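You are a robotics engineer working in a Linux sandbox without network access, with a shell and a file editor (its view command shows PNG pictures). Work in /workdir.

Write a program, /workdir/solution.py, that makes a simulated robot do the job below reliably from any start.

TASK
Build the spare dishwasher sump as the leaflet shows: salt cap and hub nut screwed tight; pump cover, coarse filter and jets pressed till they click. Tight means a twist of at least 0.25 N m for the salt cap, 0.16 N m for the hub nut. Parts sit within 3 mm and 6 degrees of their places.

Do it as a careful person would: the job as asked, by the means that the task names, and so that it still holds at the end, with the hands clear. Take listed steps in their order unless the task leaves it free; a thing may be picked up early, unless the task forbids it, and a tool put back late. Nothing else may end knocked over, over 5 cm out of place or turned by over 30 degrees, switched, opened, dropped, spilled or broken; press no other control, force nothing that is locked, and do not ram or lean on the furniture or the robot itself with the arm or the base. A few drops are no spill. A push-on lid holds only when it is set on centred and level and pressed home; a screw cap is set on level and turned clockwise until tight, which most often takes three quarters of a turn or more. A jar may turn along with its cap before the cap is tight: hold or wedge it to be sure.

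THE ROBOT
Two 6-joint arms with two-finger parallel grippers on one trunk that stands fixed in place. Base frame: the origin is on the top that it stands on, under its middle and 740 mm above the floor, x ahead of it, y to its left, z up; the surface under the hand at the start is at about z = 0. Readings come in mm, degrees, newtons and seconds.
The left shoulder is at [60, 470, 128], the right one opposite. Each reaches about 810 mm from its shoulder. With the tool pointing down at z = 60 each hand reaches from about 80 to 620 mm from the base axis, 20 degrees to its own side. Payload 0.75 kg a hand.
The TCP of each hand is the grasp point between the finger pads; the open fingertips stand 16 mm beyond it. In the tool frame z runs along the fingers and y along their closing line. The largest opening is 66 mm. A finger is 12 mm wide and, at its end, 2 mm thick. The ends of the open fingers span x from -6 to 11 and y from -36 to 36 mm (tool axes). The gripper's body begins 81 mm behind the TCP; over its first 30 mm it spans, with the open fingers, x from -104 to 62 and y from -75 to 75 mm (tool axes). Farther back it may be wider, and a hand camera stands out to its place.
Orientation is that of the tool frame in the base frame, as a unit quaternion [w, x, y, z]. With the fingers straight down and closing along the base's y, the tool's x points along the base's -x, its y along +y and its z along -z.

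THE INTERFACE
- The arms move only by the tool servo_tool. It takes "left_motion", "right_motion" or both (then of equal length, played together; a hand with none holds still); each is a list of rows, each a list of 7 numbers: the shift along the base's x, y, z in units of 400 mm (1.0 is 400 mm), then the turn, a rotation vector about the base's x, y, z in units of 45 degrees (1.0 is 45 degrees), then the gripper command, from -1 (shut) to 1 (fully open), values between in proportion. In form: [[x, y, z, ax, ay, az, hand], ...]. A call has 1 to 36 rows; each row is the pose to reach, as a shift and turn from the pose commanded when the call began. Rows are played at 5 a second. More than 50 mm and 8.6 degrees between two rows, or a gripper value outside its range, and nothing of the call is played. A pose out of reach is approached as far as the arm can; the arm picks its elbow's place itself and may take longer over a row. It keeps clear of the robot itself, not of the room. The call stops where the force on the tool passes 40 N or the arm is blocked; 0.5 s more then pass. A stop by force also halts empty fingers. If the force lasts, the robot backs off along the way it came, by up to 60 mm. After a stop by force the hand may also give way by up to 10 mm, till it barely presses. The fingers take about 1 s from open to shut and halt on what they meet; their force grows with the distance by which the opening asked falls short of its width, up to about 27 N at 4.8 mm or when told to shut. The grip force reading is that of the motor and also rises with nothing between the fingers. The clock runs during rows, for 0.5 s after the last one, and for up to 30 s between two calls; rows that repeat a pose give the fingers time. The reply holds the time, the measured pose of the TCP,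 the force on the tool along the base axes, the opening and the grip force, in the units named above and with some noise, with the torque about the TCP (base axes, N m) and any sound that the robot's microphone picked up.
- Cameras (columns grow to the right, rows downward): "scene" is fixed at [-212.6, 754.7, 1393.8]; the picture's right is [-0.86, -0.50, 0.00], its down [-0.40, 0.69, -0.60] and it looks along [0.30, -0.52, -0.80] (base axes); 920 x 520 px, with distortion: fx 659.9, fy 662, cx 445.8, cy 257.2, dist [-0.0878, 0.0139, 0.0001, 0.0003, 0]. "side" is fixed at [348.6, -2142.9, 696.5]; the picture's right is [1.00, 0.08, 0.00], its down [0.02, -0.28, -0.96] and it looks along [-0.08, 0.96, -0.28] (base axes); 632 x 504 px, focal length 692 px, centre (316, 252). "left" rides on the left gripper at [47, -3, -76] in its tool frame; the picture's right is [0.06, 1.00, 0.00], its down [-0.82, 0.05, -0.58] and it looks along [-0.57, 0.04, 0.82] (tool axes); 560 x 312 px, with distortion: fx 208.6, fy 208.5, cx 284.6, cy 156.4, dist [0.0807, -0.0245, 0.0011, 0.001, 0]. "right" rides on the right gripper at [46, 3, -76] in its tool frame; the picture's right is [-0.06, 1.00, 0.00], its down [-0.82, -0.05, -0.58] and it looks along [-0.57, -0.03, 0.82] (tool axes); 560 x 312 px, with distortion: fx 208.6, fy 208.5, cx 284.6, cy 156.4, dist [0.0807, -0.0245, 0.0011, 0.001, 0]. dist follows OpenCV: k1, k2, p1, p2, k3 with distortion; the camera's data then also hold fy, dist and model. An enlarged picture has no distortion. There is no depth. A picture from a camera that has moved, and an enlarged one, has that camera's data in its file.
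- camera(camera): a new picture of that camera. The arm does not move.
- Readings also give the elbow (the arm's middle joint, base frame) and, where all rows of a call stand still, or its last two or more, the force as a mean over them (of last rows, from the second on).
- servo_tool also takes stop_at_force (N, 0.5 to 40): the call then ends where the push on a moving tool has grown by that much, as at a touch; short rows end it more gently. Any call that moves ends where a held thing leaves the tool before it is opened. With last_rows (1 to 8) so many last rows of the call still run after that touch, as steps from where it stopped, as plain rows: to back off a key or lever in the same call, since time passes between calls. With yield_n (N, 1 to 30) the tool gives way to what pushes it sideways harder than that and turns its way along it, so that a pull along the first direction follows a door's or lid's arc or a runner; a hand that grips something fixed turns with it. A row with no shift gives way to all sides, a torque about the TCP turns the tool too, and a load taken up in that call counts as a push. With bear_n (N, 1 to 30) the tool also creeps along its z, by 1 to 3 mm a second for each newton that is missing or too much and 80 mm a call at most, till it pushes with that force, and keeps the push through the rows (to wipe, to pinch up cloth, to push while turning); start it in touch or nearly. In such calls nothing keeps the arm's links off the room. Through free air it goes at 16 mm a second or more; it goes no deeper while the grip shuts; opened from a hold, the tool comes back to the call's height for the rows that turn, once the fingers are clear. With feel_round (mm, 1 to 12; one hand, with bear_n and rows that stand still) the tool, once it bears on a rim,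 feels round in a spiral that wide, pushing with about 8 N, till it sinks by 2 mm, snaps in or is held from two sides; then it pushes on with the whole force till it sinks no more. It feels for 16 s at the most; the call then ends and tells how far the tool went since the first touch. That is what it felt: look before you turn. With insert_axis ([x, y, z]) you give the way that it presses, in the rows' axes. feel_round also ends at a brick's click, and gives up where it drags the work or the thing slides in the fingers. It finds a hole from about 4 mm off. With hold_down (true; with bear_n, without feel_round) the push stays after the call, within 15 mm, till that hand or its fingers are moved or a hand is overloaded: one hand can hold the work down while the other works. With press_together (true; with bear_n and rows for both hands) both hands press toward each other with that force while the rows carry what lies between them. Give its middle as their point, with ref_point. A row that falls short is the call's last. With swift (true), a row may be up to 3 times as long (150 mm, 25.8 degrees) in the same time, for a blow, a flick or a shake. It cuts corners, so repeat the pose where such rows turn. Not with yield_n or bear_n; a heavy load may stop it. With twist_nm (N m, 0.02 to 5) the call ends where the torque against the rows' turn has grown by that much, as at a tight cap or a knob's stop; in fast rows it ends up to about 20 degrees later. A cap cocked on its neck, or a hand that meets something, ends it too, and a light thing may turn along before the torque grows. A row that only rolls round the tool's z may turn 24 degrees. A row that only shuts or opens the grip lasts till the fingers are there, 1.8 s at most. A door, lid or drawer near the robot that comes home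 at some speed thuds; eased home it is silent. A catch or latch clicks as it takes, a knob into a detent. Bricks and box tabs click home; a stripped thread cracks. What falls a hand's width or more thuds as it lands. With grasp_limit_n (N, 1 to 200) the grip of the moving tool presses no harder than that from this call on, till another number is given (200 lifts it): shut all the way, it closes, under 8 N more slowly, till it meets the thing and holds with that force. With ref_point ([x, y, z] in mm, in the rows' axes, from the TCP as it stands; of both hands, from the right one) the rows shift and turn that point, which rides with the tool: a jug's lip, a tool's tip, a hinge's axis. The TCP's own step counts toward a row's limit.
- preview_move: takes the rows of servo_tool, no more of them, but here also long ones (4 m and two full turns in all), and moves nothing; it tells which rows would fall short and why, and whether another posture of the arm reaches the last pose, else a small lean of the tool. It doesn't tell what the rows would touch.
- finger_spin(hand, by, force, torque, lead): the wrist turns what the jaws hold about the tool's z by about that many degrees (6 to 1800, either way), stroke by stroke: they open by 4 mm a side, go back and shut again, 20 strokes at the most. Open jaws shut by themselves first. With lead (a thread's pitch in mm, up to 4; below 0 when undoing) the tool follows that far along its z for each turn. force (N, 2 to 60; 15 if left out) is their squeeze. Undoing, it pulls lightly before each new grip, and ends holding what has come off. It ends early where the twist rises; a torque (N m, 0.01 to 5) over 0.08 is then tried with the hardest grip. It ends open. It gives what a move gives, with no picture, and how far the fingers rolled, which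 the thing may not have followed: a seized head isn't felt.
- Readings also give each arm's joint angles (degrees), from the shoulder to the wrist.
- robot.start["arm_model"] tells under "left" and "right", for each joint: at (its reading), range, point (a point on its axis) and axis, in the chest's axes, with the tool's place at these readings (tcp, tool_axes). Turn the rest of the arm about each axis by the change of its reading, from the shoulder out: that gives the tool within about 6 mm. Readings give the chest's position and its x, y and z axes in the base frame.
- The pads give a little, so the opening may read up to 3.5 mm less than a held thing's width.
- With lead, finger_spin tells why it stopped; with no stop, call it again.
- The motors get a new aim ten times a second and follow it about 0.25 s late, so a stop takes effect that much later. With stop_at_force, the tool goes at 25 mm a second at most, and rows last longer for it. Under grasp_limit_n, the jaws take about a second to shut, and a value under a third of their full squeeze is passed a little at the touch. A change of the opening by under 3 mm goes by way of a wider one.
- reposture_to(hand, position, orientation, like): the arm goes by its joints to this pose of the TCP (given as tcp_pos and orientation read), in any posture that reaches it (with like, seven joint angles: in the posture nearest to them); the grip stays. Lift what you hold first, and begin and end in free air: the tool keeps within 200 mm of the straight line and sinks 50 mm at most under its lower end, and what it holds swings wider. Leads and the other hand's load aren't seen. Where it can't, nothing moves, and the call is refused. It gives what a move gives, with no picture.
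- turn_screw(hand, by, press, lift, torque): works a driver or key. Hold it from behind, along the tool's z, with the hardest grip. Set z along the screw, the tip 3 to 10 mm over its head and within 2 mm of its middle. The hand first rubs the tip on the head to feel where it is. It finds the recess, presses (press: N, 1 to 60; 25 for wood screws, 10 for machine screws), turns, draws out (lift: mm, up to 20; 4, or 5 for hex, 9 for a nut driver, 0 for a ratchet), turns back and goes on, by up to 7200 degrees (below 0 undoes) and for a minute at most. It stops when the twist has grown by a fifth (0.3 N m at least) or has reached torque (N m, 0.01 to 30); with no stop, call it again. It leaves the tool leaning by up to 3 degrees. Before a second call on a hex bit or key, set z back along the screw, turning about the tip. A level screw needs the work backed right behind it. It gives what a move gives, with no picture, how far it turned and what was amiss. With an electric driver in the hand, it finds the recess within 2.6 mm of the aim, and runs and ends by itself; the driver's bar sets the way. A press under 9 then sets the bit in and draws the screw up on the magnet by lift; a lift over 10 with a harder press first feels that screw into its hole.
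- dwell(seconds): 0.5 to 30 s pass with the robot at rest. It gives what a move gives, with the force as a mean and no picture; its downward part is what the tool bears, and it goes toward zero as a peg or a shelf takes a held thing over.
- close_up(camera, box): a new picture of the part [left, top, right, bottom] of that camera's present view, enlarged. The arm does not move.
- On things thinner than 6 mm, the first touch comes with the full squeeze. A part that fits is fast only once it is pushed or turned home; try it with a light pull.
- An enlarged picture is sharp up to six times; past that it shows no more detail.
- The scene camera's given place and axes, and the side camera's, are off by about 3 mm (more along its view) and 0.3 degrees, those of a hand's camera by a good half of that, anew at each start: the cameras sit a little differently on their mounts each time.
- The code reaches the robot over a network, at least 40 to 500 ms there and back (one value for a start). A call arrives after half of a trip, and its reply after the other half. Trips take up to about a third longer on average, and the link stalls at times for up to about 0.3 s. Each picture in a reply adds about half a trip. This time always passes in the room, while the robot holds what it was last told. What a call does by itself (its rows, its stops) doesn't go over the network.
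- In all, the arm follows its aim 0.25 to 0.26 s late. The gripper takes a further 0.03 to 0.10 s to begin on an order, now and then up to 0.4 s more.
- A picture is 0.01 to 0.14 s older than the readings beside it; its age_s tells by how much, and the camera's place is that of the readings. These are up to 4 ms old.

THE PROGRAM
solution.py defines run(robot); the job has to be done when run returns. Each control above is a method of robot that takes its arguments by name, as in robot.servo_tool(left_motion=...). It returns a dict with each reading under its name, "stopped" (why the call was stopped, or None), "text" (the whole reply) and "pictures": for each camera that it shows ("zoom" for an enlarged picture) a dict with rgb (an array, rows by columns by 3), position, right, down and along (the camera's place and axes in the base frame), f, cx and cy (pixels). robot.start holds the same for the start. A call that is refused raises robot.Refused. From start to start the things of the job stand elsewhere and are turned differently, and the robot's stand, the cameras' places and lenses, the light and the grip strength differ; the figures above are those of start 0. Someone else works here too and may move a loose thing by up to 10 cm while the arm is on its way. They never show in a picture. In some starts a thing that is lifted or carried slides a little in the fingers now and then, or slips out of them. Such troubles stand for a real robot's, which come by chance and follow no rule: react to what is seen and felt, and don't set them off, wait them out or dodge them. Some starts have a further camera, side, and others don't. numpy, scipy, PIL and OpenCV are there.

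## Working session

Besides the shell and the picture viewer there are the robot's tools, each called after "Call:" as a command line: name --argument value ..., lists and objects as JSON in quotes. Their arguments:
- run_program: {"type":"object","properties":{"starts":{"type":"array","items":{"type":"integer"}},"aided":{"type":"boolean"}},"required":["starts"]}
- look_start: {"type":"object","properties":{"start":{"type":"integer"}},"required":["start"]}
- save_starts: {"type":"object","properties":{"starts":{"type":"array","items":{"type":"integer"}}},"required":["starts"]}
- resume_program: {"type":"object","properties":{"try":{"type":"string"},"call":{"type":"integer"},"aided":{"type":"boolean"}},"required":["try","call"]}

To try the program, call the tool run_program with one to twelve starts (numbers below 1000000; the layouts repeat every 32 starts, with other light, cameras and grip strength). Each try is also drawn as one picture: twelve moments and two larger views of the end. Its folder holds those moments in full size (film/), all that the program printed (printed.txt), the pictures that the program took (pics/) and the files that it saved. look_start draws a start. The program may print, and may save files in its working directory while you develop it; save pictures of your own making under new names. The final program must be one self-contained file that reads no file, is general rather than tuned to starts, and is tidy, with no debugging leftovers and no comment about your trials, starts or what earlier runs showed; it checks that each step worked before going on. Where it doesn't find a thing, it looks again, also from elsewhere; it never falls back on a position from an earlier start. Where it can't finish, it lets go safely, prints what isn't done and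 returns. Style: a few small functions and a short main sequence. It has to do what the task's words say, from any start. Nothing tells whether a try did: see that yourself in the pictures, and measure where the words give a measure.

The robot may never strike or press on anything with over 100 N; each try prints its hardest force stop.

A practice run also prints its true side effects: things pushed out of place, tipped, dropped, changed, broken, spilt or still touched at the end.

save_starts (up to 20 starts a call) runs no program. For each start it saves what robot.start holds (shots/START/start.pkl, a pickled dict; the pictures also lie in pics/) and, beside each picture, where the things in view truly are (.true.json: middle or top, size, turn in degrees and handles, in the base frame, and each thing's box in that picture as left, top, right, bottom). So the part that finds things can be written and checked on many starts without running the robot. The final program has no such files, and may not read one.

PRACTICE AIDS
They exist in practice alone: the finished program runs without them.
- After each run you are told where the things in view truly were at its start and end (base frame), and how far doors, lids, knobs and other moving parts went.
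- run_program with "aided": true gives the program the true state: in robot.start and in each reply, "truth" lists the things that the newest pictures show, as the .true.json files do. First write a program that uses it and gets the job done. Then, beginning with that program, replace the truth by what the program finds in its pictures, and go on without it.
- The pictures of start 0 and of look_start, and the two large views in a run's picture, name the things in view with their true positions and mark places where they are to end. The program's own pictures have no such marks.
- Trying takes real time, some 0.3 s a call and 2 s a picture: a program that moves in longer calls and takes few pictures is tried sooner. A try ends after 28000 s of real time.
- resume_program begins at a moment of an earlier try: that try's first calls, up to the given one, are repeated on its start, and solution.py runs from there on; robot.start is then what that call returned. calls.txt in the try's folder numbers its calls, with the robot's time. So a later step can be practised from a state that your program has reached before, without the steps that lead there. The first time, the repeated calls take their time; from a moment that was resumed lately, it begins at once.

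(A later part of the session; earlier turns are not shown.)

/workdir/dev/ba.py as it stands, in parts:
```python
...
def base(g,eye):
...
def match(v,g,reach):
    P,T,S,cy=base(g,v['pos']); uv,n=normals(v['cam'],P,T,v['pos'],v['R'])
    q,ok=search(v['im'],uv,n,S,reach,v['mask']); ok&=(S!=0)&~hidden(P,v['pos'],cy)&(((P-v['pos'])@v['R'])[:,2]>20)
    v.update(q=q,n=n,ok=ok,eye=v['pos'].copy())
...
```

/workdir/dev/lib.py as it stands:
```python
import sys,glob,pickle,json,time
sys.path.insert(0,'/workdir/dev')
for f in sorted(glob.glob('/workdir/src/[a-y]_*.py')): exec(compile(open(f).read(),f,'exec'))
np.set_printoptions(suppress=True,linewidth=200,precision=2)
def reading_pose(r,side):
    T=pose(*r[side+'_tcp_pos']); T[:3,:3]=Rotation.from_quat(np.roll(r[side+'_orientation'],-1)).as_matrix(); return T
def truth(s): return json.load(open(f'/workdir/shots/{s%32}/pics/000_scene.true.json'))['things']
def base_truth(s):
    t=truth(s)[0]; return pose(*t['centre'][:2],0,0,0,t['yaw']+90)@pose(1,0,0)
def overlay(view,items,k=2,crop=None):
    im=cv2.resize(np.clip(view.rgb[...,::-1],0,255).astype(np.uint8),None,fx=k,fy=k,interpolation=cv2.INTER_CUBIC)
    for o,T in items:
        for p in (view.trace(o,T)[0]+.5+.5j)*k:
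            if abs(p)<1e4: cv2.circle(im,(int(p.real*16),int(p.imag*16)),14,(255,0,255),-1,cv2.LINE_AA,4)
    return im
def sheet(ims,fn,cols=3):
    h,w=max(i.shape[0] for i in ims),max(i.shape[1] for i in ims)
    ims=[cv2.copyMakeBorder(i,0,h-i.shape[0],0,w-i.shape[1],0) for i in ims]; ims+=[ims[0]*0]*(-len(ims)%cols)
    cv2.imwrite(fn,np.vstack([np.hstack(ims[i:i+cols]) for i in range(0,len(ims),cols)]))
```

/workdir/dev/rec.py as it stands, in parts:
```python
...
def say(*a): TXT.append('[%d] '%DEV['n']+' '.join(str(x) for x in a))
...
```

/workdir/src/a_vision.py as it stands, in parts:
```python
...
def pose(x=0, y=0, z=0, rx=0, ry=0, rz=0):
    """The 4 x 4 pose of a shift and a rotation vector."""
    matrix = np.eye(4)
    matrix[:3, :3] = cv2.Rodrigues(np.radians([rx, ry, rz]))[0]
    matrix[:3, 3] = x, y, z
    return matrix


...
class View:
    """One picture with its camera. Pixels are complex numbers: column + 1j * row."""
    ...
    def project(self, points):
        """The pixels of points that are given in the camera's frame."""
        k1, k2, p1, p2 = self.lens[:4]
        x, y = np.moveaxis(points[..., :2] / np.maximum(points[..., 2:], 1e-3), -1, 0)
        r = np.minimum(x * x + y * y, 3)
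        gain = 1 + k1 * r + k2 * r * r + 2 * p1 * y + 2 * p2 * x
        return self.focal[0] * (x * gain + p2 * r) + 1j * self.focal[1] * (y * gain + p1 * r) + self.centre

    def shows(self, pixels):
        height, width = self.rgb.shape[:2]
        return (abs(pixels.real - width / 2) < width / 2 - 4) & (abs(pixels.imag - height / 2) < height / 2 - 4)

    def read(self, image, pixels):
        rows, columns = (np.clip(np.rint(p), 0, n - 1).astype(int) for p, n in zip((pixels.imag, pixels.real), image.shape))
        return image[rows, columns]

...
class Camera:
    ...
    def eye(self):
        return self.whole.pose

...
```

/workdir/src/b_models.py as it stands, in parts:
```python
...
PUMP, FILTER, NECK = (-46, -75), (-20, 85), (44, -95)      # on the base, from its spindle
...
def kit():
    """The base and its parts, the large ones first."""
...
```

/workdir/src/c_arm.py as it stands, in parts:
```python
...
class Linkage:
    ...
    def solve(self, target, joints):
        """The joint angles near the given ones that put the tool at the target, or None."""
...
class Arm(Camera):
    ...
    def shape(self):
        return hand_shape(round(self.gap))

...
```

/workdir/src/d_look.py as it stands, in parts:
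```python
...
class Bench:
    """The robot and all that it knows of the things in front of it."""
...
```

View /workdir/tmp/a.png

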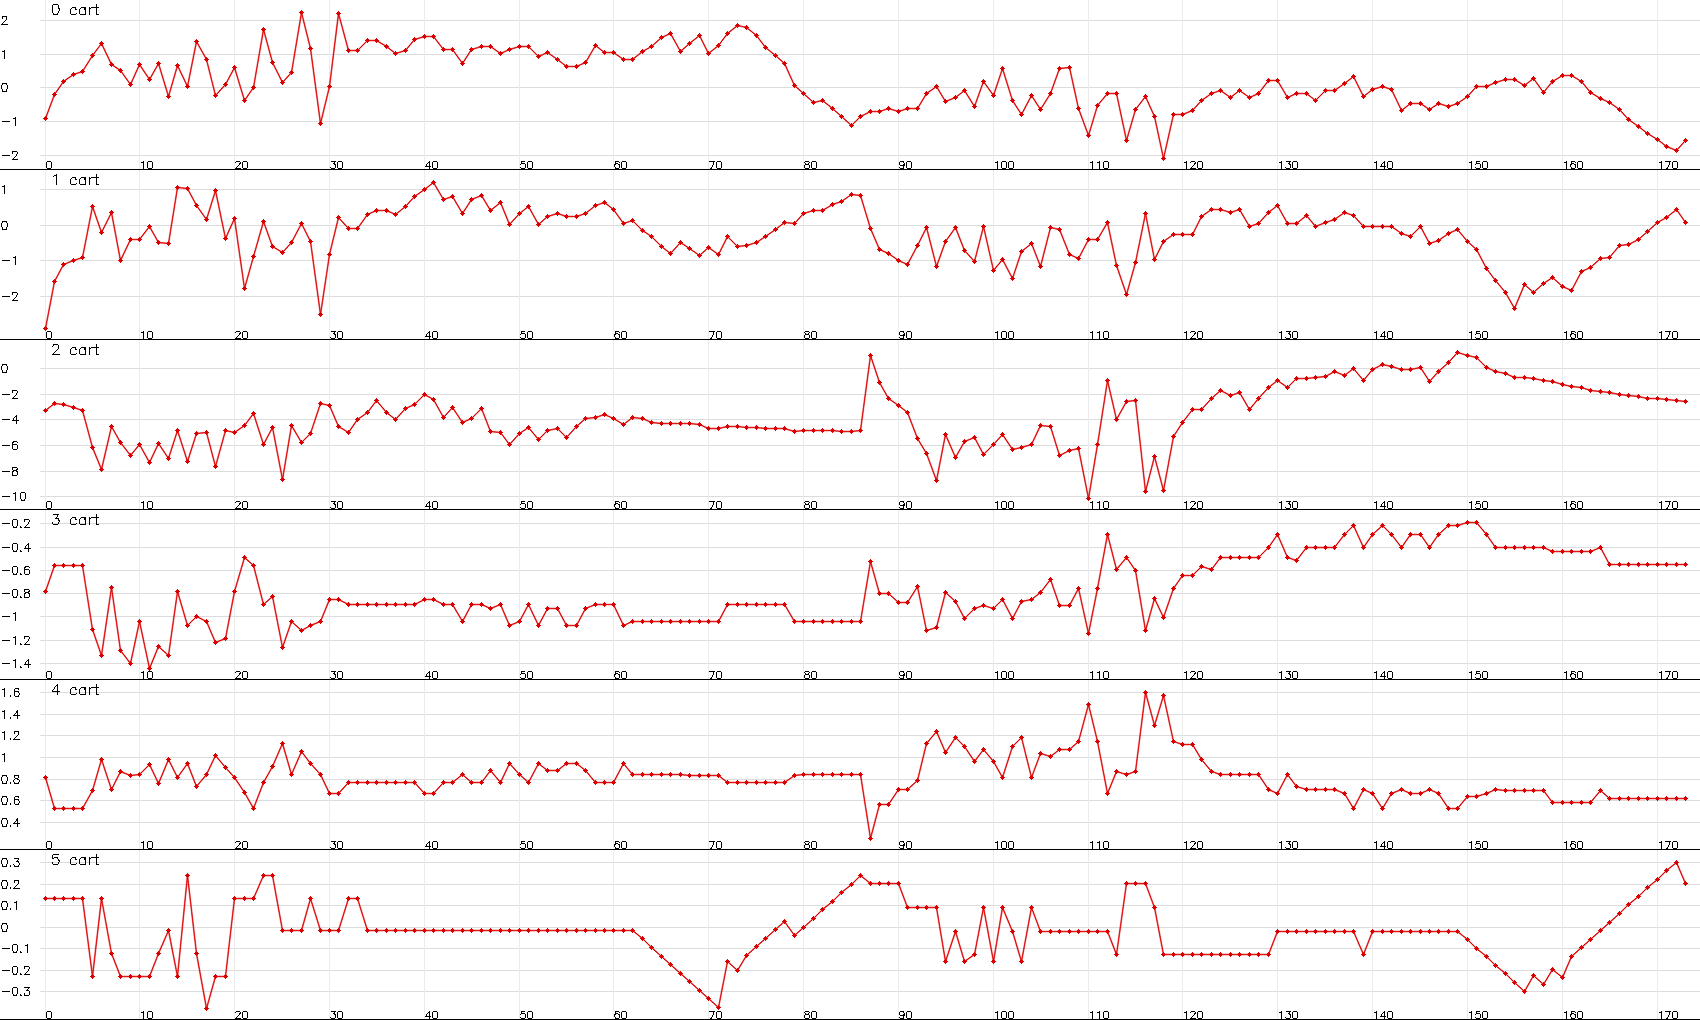

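```bash
cd /workdir
grep -n BASE runs/012_start12/say.txt runs/012_start3/say.txt; python - <<'E'
import sys,re; sys.path.insert(0,'/workdir/dev')
from lib import *
ims=[]
for l in open('runs/012_start12/say.txt'):
    if 'BASE' in l:
        n=int(re.findall(r'\d+',l)[0]); ims.append(cv2.resize(cv2.imread(f'runs/012_start12/pics/{n:03d}_zoom.png'),None,fx=1.4,fy=1.4,interpolation=cv2.INTER_CUBIC))
ims=[(255*(i/255.)**.6).astype(np.uint8) for i in ims]
sheet(ims,'tmp/a.png',2)
E
```

```text
runs/012_start12/say.txt:48:[115] BASE pump
runs/012_start12/say.txt:51:[135] BASE pump
runs/012_start12/say.txt:54:[155] BASE neck
runs/012_start12/say.txt:57:[171] BASE neck
runs/012_start12/say.txt:60:[191] BASE spindle
runs/012_start12/say.txt:63:[211] BASE spindle
runs/012_start12/say.txt:66:[229] BASE filter
runs/012_start12/say.txt:69:[249] BASE filter
runs/012_start3/say.txt:48:[108] BASE pump
runs/012_start3/say.txt:51:[128] BASE pump
runs/012_start3/say.txt:54:[148] BASE neck
runs/012_start3/say.txt:57:[168] BASE neck
runs/012_start3/say.txt:60:[184] BASE spindle
runs/012_start3/say.txt:63:[204] BASE spindle
runs/012_start3/say.txt:66:[225] BASE filter
runs/012_start3/say.txt:69:[246] BASE filter[ WARN:0@0.237] global loadsave.cpp:275 findDecoder imread_('runs/012_start12/pics/115_zoom.png'): can't open/read file: check file path/integrity
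Traceback (most recent call last):
  File "<stdin>", line 6, in <module>
cv2.error: OpenCV(4.12.0) /io/opencv/modules/imgproc/src/resize.cpp:4208: error: (-215:Assertion failed) !ssize.empty() in function 'resize'
```

View /workdir/tmp/a.png

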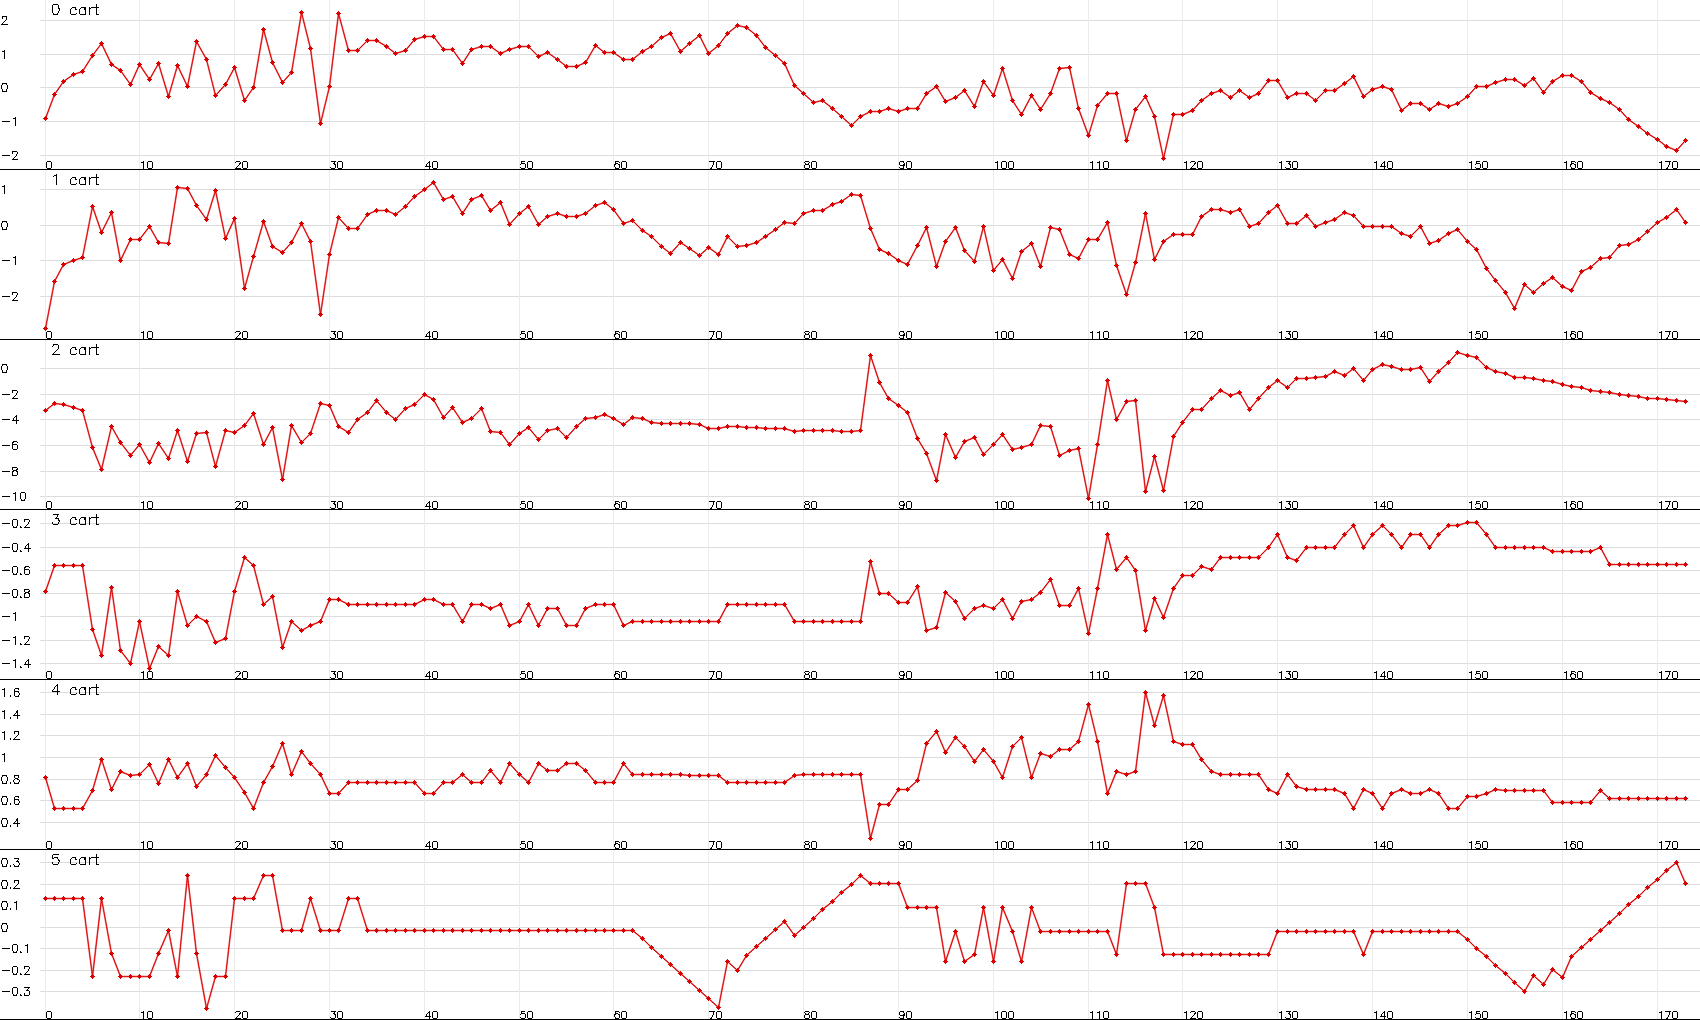

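```bash
cd /workdir && ls runs/012_start12/pics | grep png | tr '\n' ' '; python - <<'E'
import pickle
D=pickle.load(open('runs/012_start12/log.pkl','rb'))
print([(l['n'],l['name'][:3]) for l in D['log'] if l['name']!='servo_tool'])
E
```

```text
000_left.png 000_right.png 000_scene.png 000_side.png 009_zoom.png 010_zoom.png 011_zoom.png 015_right.png 019_right.png 023_right.png 027_right.png 031_zoom.png 035_zoom.png 039_zoom.png 045_zoom.png 051_zoom.png 056_zoom.png 061_zoom.png 065_zoom.png 068_zoom.png 072_zoom.png 076_zoom.png 079_zoom.png 083_zoom.png 086_zoom.png 091_zoom.png 096_zoom.png 099_zoom.png 103_zoom.png 106_zoom.png 110_zoom.png 114_zoom.png 118_zoom.png 121_zoom.png 125_zoom.png 128_zoom.png 131_zoom.png 135_zoom.png 139_right.png 140_zoom.png 162_right.png 163_zoom.png 185_right.png 186_zoom.png 202_right.png 203_zoom.png 224_right.png 225_zoom.png 246_right.png 247_zoom.png 266_right.png 267_zoom.png 287_right.png 288_zoom.png 305_left.png 309_left.png 313_left.png 316_left.png 319_zoom.png 323_zoom.png 326_zoom.png 329_zoom.png 332_zoom.png 336_zoom.png 341_zoom.png 345_zoom.png 349_zoom.png 352_zoom.png 355_zoom.png 360_zoom.png [(7, 'clo'), (8, 'clo'), (9, 'clo'), (12, 'cam'), (15, 'cam'), (18, 'cam'), (21, 'cam'), (24, 'clo'), (27, 'clo'), (30, 'clo'), (35, 'clo'), (39, 'clo'), (43, 'clo'), (47, 'clo'), (50, 'clo'), (53, 'clo'), (56, 'clo'), (59, 'clo'), (62, 'clo'), (65, 'clo'), (68, 'clo'), (72, 'clo'), (76, 'clo'), (79, 'clo'), (82, 'clo'), (85, 'clo'), (88, 'clo'), (92, 'clo'), (95, 'clo'), (98, 'clo'), (101, 'clo'), (104, 'clo'), (107, 'clo'), (110, 'clo'), (114, 'cam'), (115, 'clo'), (134, 'cam'), (135, 'clo'), (154, 'cam'), (155, 'clo'), (170, 'cam'), (171, 'clo'), (190, 'cam'), (191, 'clo'), (210, 'cam'), (211, 'clo'), (228, 'cam'), (229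, 'clo'), (248, 'cam'), (249, 'clo'), (265, 'cam'), (268, 'cam'), (272, 'cam'), (275, 'cam'), (278, 'clo'), (281, 'clo'), (284, 'clo'), (287, 'clo'), (290, 'clo'), (294, 'clo'), (298, 'clo'), (302, 'clo'), (306, 'clo'), (309, 'clo'), (312, 'clo'), (316, 'clo')]
```

```bash
cd /workdir && tail -2 runs/012_start12/calls.txt && cat >> dev/lib.py <<'E'
class Run:
    """a logged run: pic(n) -> picture dict, bench(n) -> Bench in the state before call n"""
    def __init__(s,prefix):
        s.dir=sorted(glob.glob(f'/workdir/runs/{prefix}*'))[0]; s.D=pickle.load(open(s.dir+'/log.pkl','rb')); s.log={l['n']:l for l in s.D['log']}
        F=sorted((f for f in glob.glob(s.dir+'/pics/*.png') if not f.split('/')[-1].startswith('000_')),key=lambda f:int(f.split('/')[-1].split('_')[0]))
        N=[l['n'] for l in s.D['log'] if l['name'] in('camera','close_up')]
        s.files=dict(zip(N[::-1],F[::-1]))
    def pic(s,n):
        p=json.load(open(s.files[n][:-3]+'json')); p['rgb']=cv2.imread(s.files[n])[...,::-1]; return p
    def bench(s,n):
        st={**s.D['start'],'pictures':{k:{**p,'rgb':np.zeros(p['rgb'],np.uint8)} for k,p in s.D['start']['pictures'].items()}}
        b=Bench(type('R',(),dict(start=st))); S=s.log[n]['before'] if n in s.log else s.D['end']
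        for a,d in zip(b.arms,S['arms']): a.__dict__.update(d)
        for t,(l,c,f) in zip(b.things,S['things']): t.local,t.carrier,t.fitted=l,None if c is None else (b.things+b.arms)[c-len(S['things'])-2 if c>=len(S['things']) else c],f
        return b
    def view(s,n,after=False):
        b=s.bench(n+after); v=View(s.pic(n)); a=next((a for a in b.arms if a.name==s.log[n]['kw']['camera']),None)
        if a: a.joints=a.linkage.solve(v.pose@inv(a.mount),a.joints); v.pose=a.eye()
        return b,a,v
E
python - <<'E'
import sys,re; sys.path.insert(0,'/workdir/dev')
from lib import *
R=Run('012_start12'); ims=[]
for n in (115,135,155,171,191,211,229,249):
    ims.append(cv2.resize(R.pic(n)['rgb'][...,::-1],None,fx=1.4,fy=1.4,interpolation=cv2.INTER_CUBIC))
ims=[(255*(i/255.)**.6).astype(np.uint8) for i in ims]
sheet(ims,'tmp/a.png',2)
E
```

```text
318 670.0 s servo_tool
319 671.8 s servo_tool
```

View /workdir/tmp/a.png

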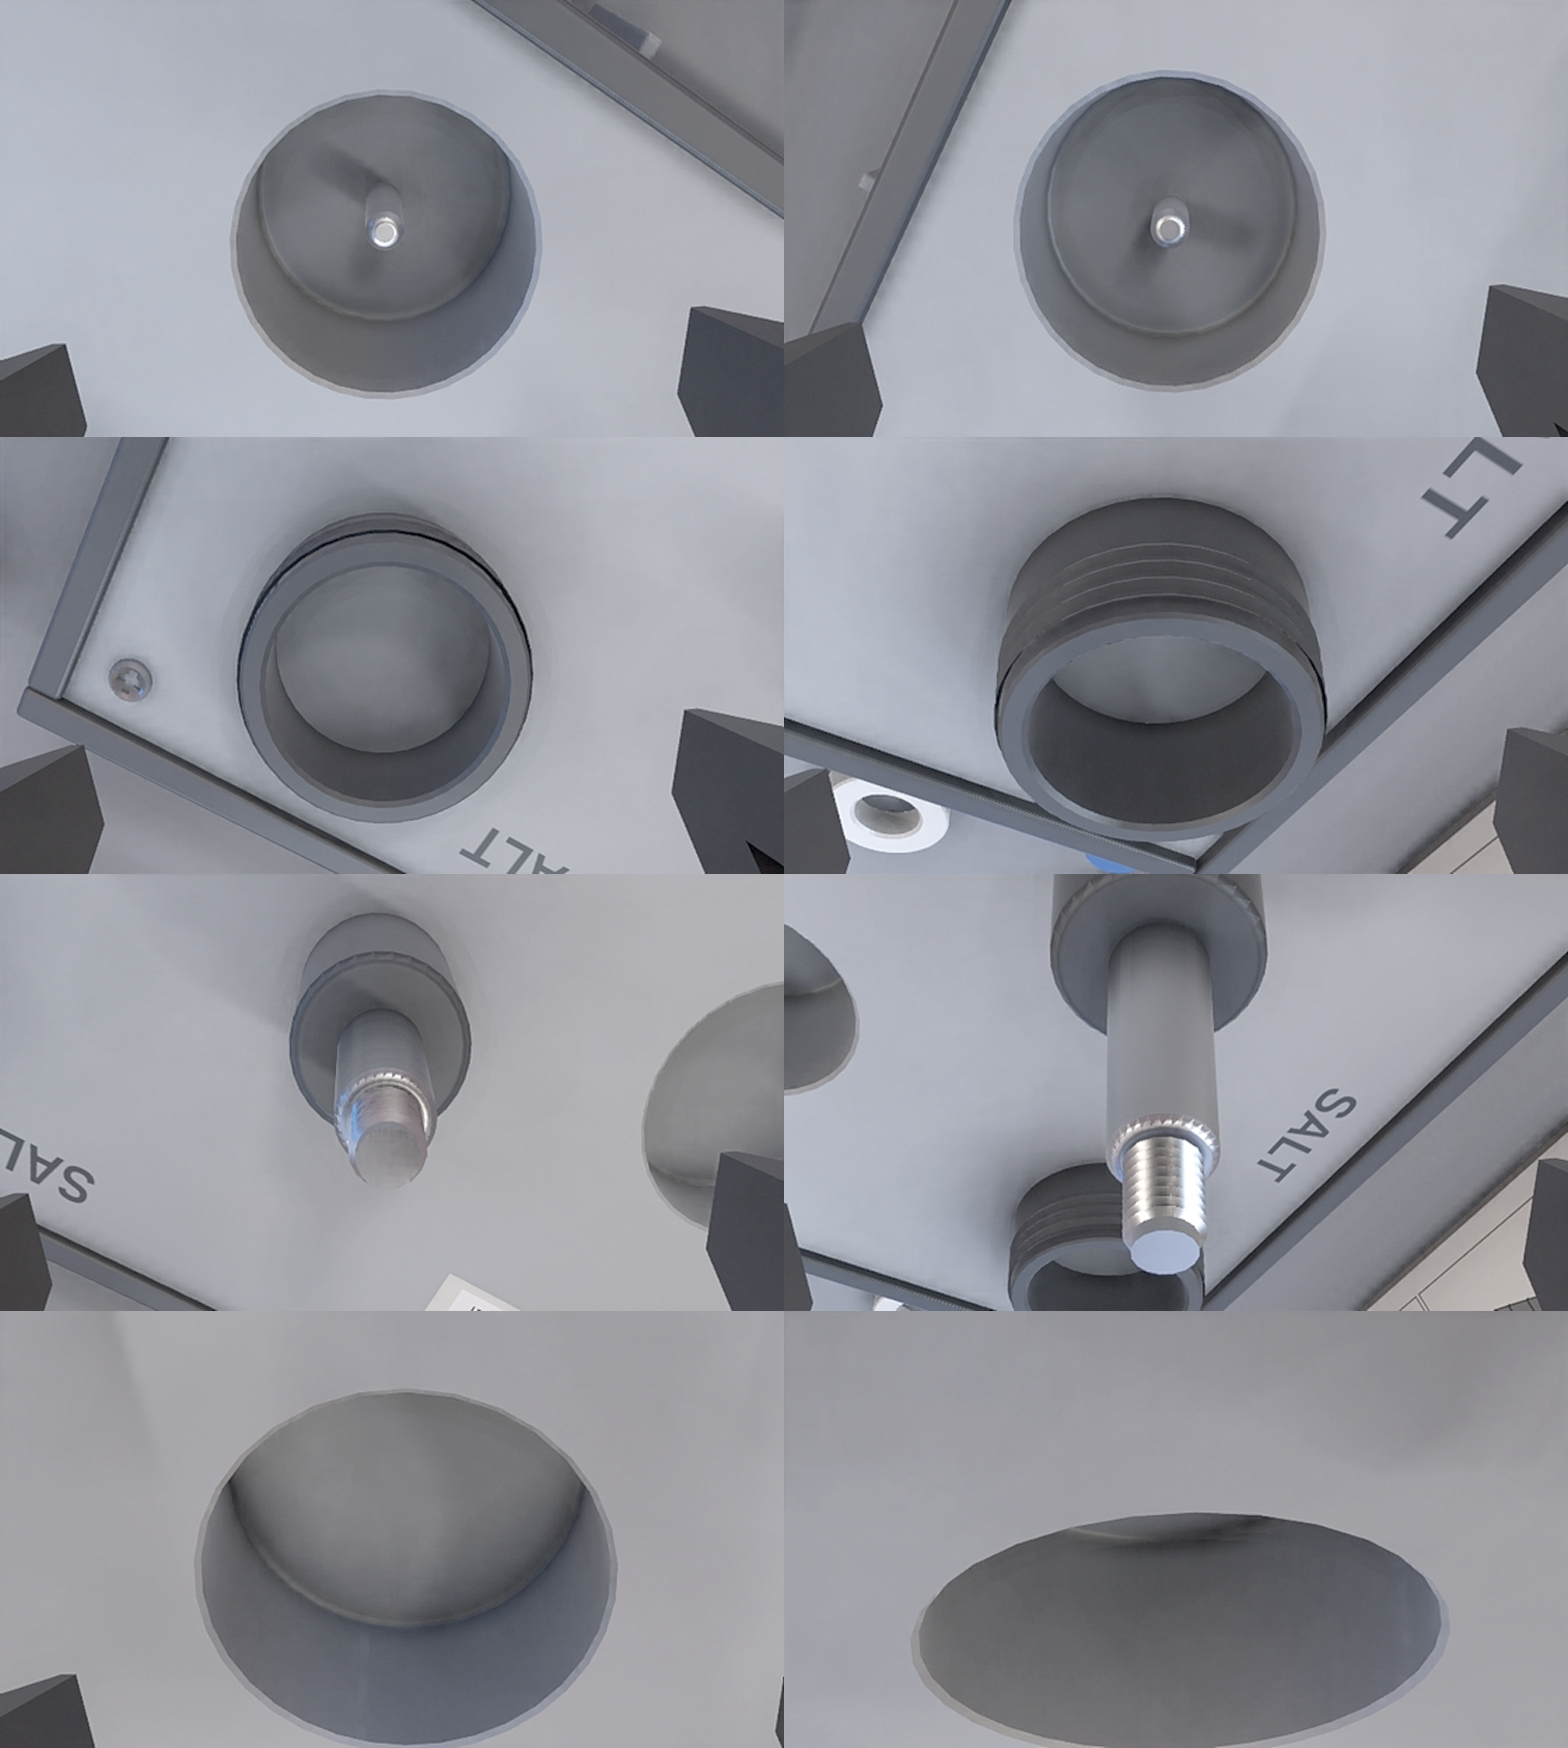

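```bash
cd /workdir && cat > dev/rz.py <<'E'
import sys; sys.path.insert(0,'/workdir/dev')
from lib import *
def rzmap(view,T,rmax,z0,z1,k=10):
    """mean edge strength along circles (r,z) about the axis of T (object pose in camera frame)"""
    g=cv2.GaussianBlur(view.rgb,(0,0),.5); dy,dx=np.gradient(g,axis=(0,1)); S=((dx+1j*dy)**2).mean(2); S=S/(abs(S)+1.5**2)**.8/3
    r=np.arange(0.05,rmax,1/k*2); z=np.arange(z1,z0,-1/k*2); a=np.exp(2j*np.pi*np.arange(48)/48)
    def pts(a):
        P=np.zeros((len(z),len(r),48,3)); P[...,0]=r[None,:,None]*a.real; P[...,1]=r[None,:,None]*a.imag; P[...,2]=z[:,None,None]; return view.project(P@T[:3,:3].T+T[:3,3])
    p=pts(a); d=pts(a*np.exp(.001j))-p; n=1j*d/abs(d)
    m=((view.read(S,p)*n.conj()**2).real*view.shows(p)).mean(-1)
    return cv2.resize(np.clip(m,0,None),None,fx=2,fy=2)
def show(maps,name,rmax,z0,z1,k=10):
    im=np.zeros(maps[0].shape+(3,))
    for i,m in enumerate(maps): im[...,i%3]+=(m/np.percentile(m,99.8))**1.5/np.ceil(len(maps)/3)*1.3
    im=(np.clip(im,0,1)*255).astype(np.uint8)
    for r in range(0,int(rmax)+1,5): im[::3,min(r*k,im.shape[1]-1)]=110; cv2.putText(im,str(r),(r*k,im.shape[0]-3),0,.4,(255,255,255))
    for z in range(int(np.ceil(z0/5)*5),int(z1)+1,5): y=min(int((z1-z)*k),im.shape[0]-1); im[y,::3]=110; cv2.putText(im,str(z),(0,y),0,.4,(255,255,255))
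    cv2.putText(im,name,(30,14),0,.5,(0,255,255)); im[:,-1]=255; return im
E
cat > tmp/rz1.py <<'E'
import sys; sys.path.insert(0,'/workdir/dev')
from rz import *
A,B=Run('012_start12'),Run('012_start3'); out=[]
for name,xy,rm,z0,z1,V in (('pump',PUMP,26,0,45,((A,115),(A,135),(B,128))),('neck',NECK,26,35,68,((A,155),(A,171),(B,168))),('spindle',(0,0),20,75,138,((A,191),(A,211),(B,204))),('filter',FILTER,31,0,45,((A,229),(A,249),(B,225)))):
    M=[]
    for R,n in V:
        b,a,v=R.view(n,True); M.append(rzmap(v,inv(v.pose)@b.base.pose@pose(*xy),rm,z0,z1,14))
    out.append(show(M,name,rm,z0,z1,14))
sheet(out,'tmp/a.png',4)
E
python tmp/rz1.py
```

```text
(no output)
```

View /workdir/tmp/a.png

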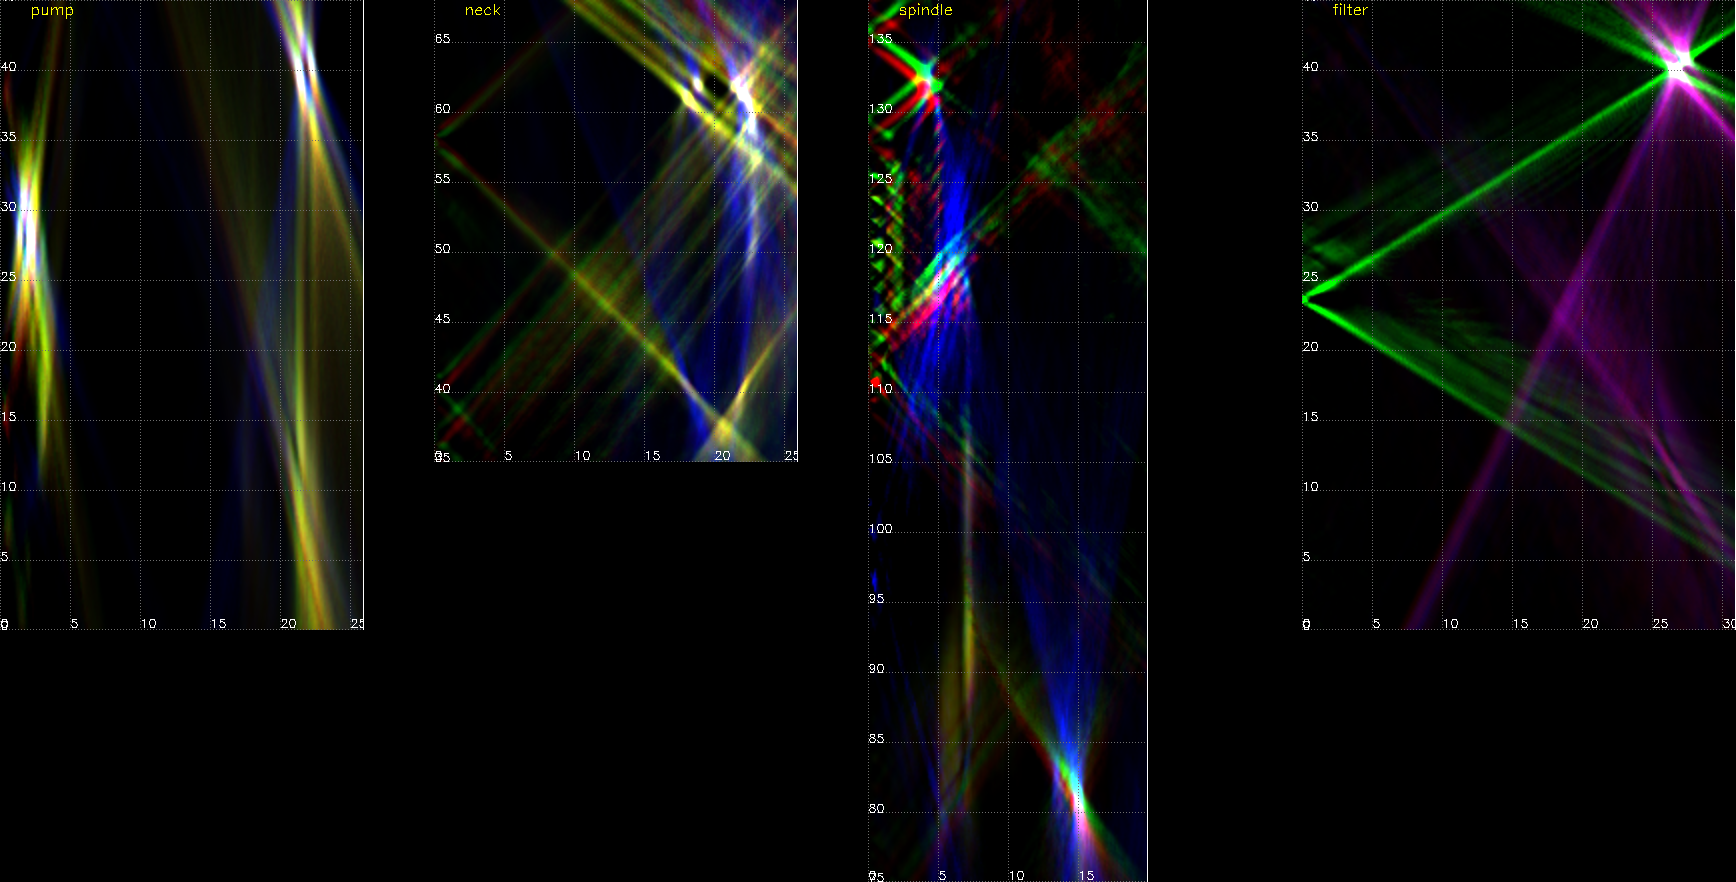

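```bash
cd /workdir && cat > tmp/rz2.py <<'E'
import sys,re; sys.path.insert(0,'/workdir/dev')
from rz import *
from collections import defaultdict
M=defaultdict(list); K={t.name:t for t in kit()}
for pre in('012_start12','012_start3'):
    R=Run(pre)
    for l in open(R.dir+'/say.txt'):
        m=re.match(r'\[(\d+)\] PART ([a-z ]+) \[',l)
        if m:
            n,name=int(m[1]),m[2]; f=[f for f in R.D['fits'] if f['n']==n][-1]; t=K[name]
            if name!='spray arm' and f['q']>.4: M[name].append(rzmap(View(R.pic(n)),f['T'],t.shape.high[0]+3,-3,t.shape.high[2]+3,12))
out={k:show(m,k,K[k].shape.high[0]+3,-3,K[k].shape.high[2]+3,12) for k,m in M.items()}
sheet([out[k] for k in('salt cap','salt seal','pump cover','pump impeller','hub nut','thrust ring','hub washer','blue jet')],'tmp/a.png',4)
sheet([out[k] for k in('fine filter','coarse filter','flat sieve')],'tmp/b.png',3)
for t in truth(12): print(t['name'],t['size'],t['centre'][2],{k:v for k,v in t.items() if k not in('name','size','centre','yaw','box')})
E
python tmp/rz2.py
```

```text
sump base [290.0, 172.0, 132.0] 66.0 {'tilt': 0, 'foot_top_z': [0.0, 132.0]}
pump impeller [36.0, 36.0, 28.0] 14.0 {'tilt': 0, 'foot_top_z': [0.0, 28.0]}
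fine filter [52.0, 52.0, 50.0] 25.0 {'tilt': 0, 'foot_top_z': [0.0, 50.0]}
flat sieve [104.0, 104.0, 16.0] 8.0 {'tilt': 0, 'foot_top_z': [0.0, 16.0]}
salt seal [56.0, 56.0, 8.0] 4.0 {'tilt': 0, 'foot_top_z': [0.0, 8.0]}
thrust ring [32.0, 32.0, 9.0] 5.0 {'tilt': 0, 'foot_top_z': [0.0, 9.0]}
spray arm [270.0, 44.0, 24.0] 12.0 {'tilt': 0, 'foot_top_z': [0.0, 24.0]}
hub washer [28.0, 28.0, 8.0] 4.0 {'tilt': 0, 'foot_top_z': [0.0, 8.0]}
pump cover [50.0, 50.0, 27.0] 14.0 {'tilt': 0, 'foot_top_z': [0.0, 27.0]}
coarse filter [52.0, 52.0, 64.0] 32.0 {'tilt': 0, 'foot_top_z': [0.0, 64.0]}
salt cap [56.0, 56.0, 20.0] 10.0 {'tilt': 0, 'foot_top_z': [0.0, 20.0]}
hub nut [32.0, 32.0, 20.0] 10.0 {'tilt': 0, 'foot_top_z': [0.0, 20.0]}
blue jet [16.0, 16.0, 16.0] 8.0 {'tilt': 0, 'foot_top_z': [0.0, 16.0]}
blue jet [16.0, 16.0, 16.0] 8.0 {'tilt': 0, 'foot_top_z': [0.0, 16.0]}
blue jet [16.0, 16.0, 16.0] 8.0 {'tilt': 0, 'foot_top_z': [0.0, 16.0]}
blue jet [16.0, 16.0, 16.0] 8.0 {'tilt': 0, 'foot_top_z': [0.0, 16.0]}
```

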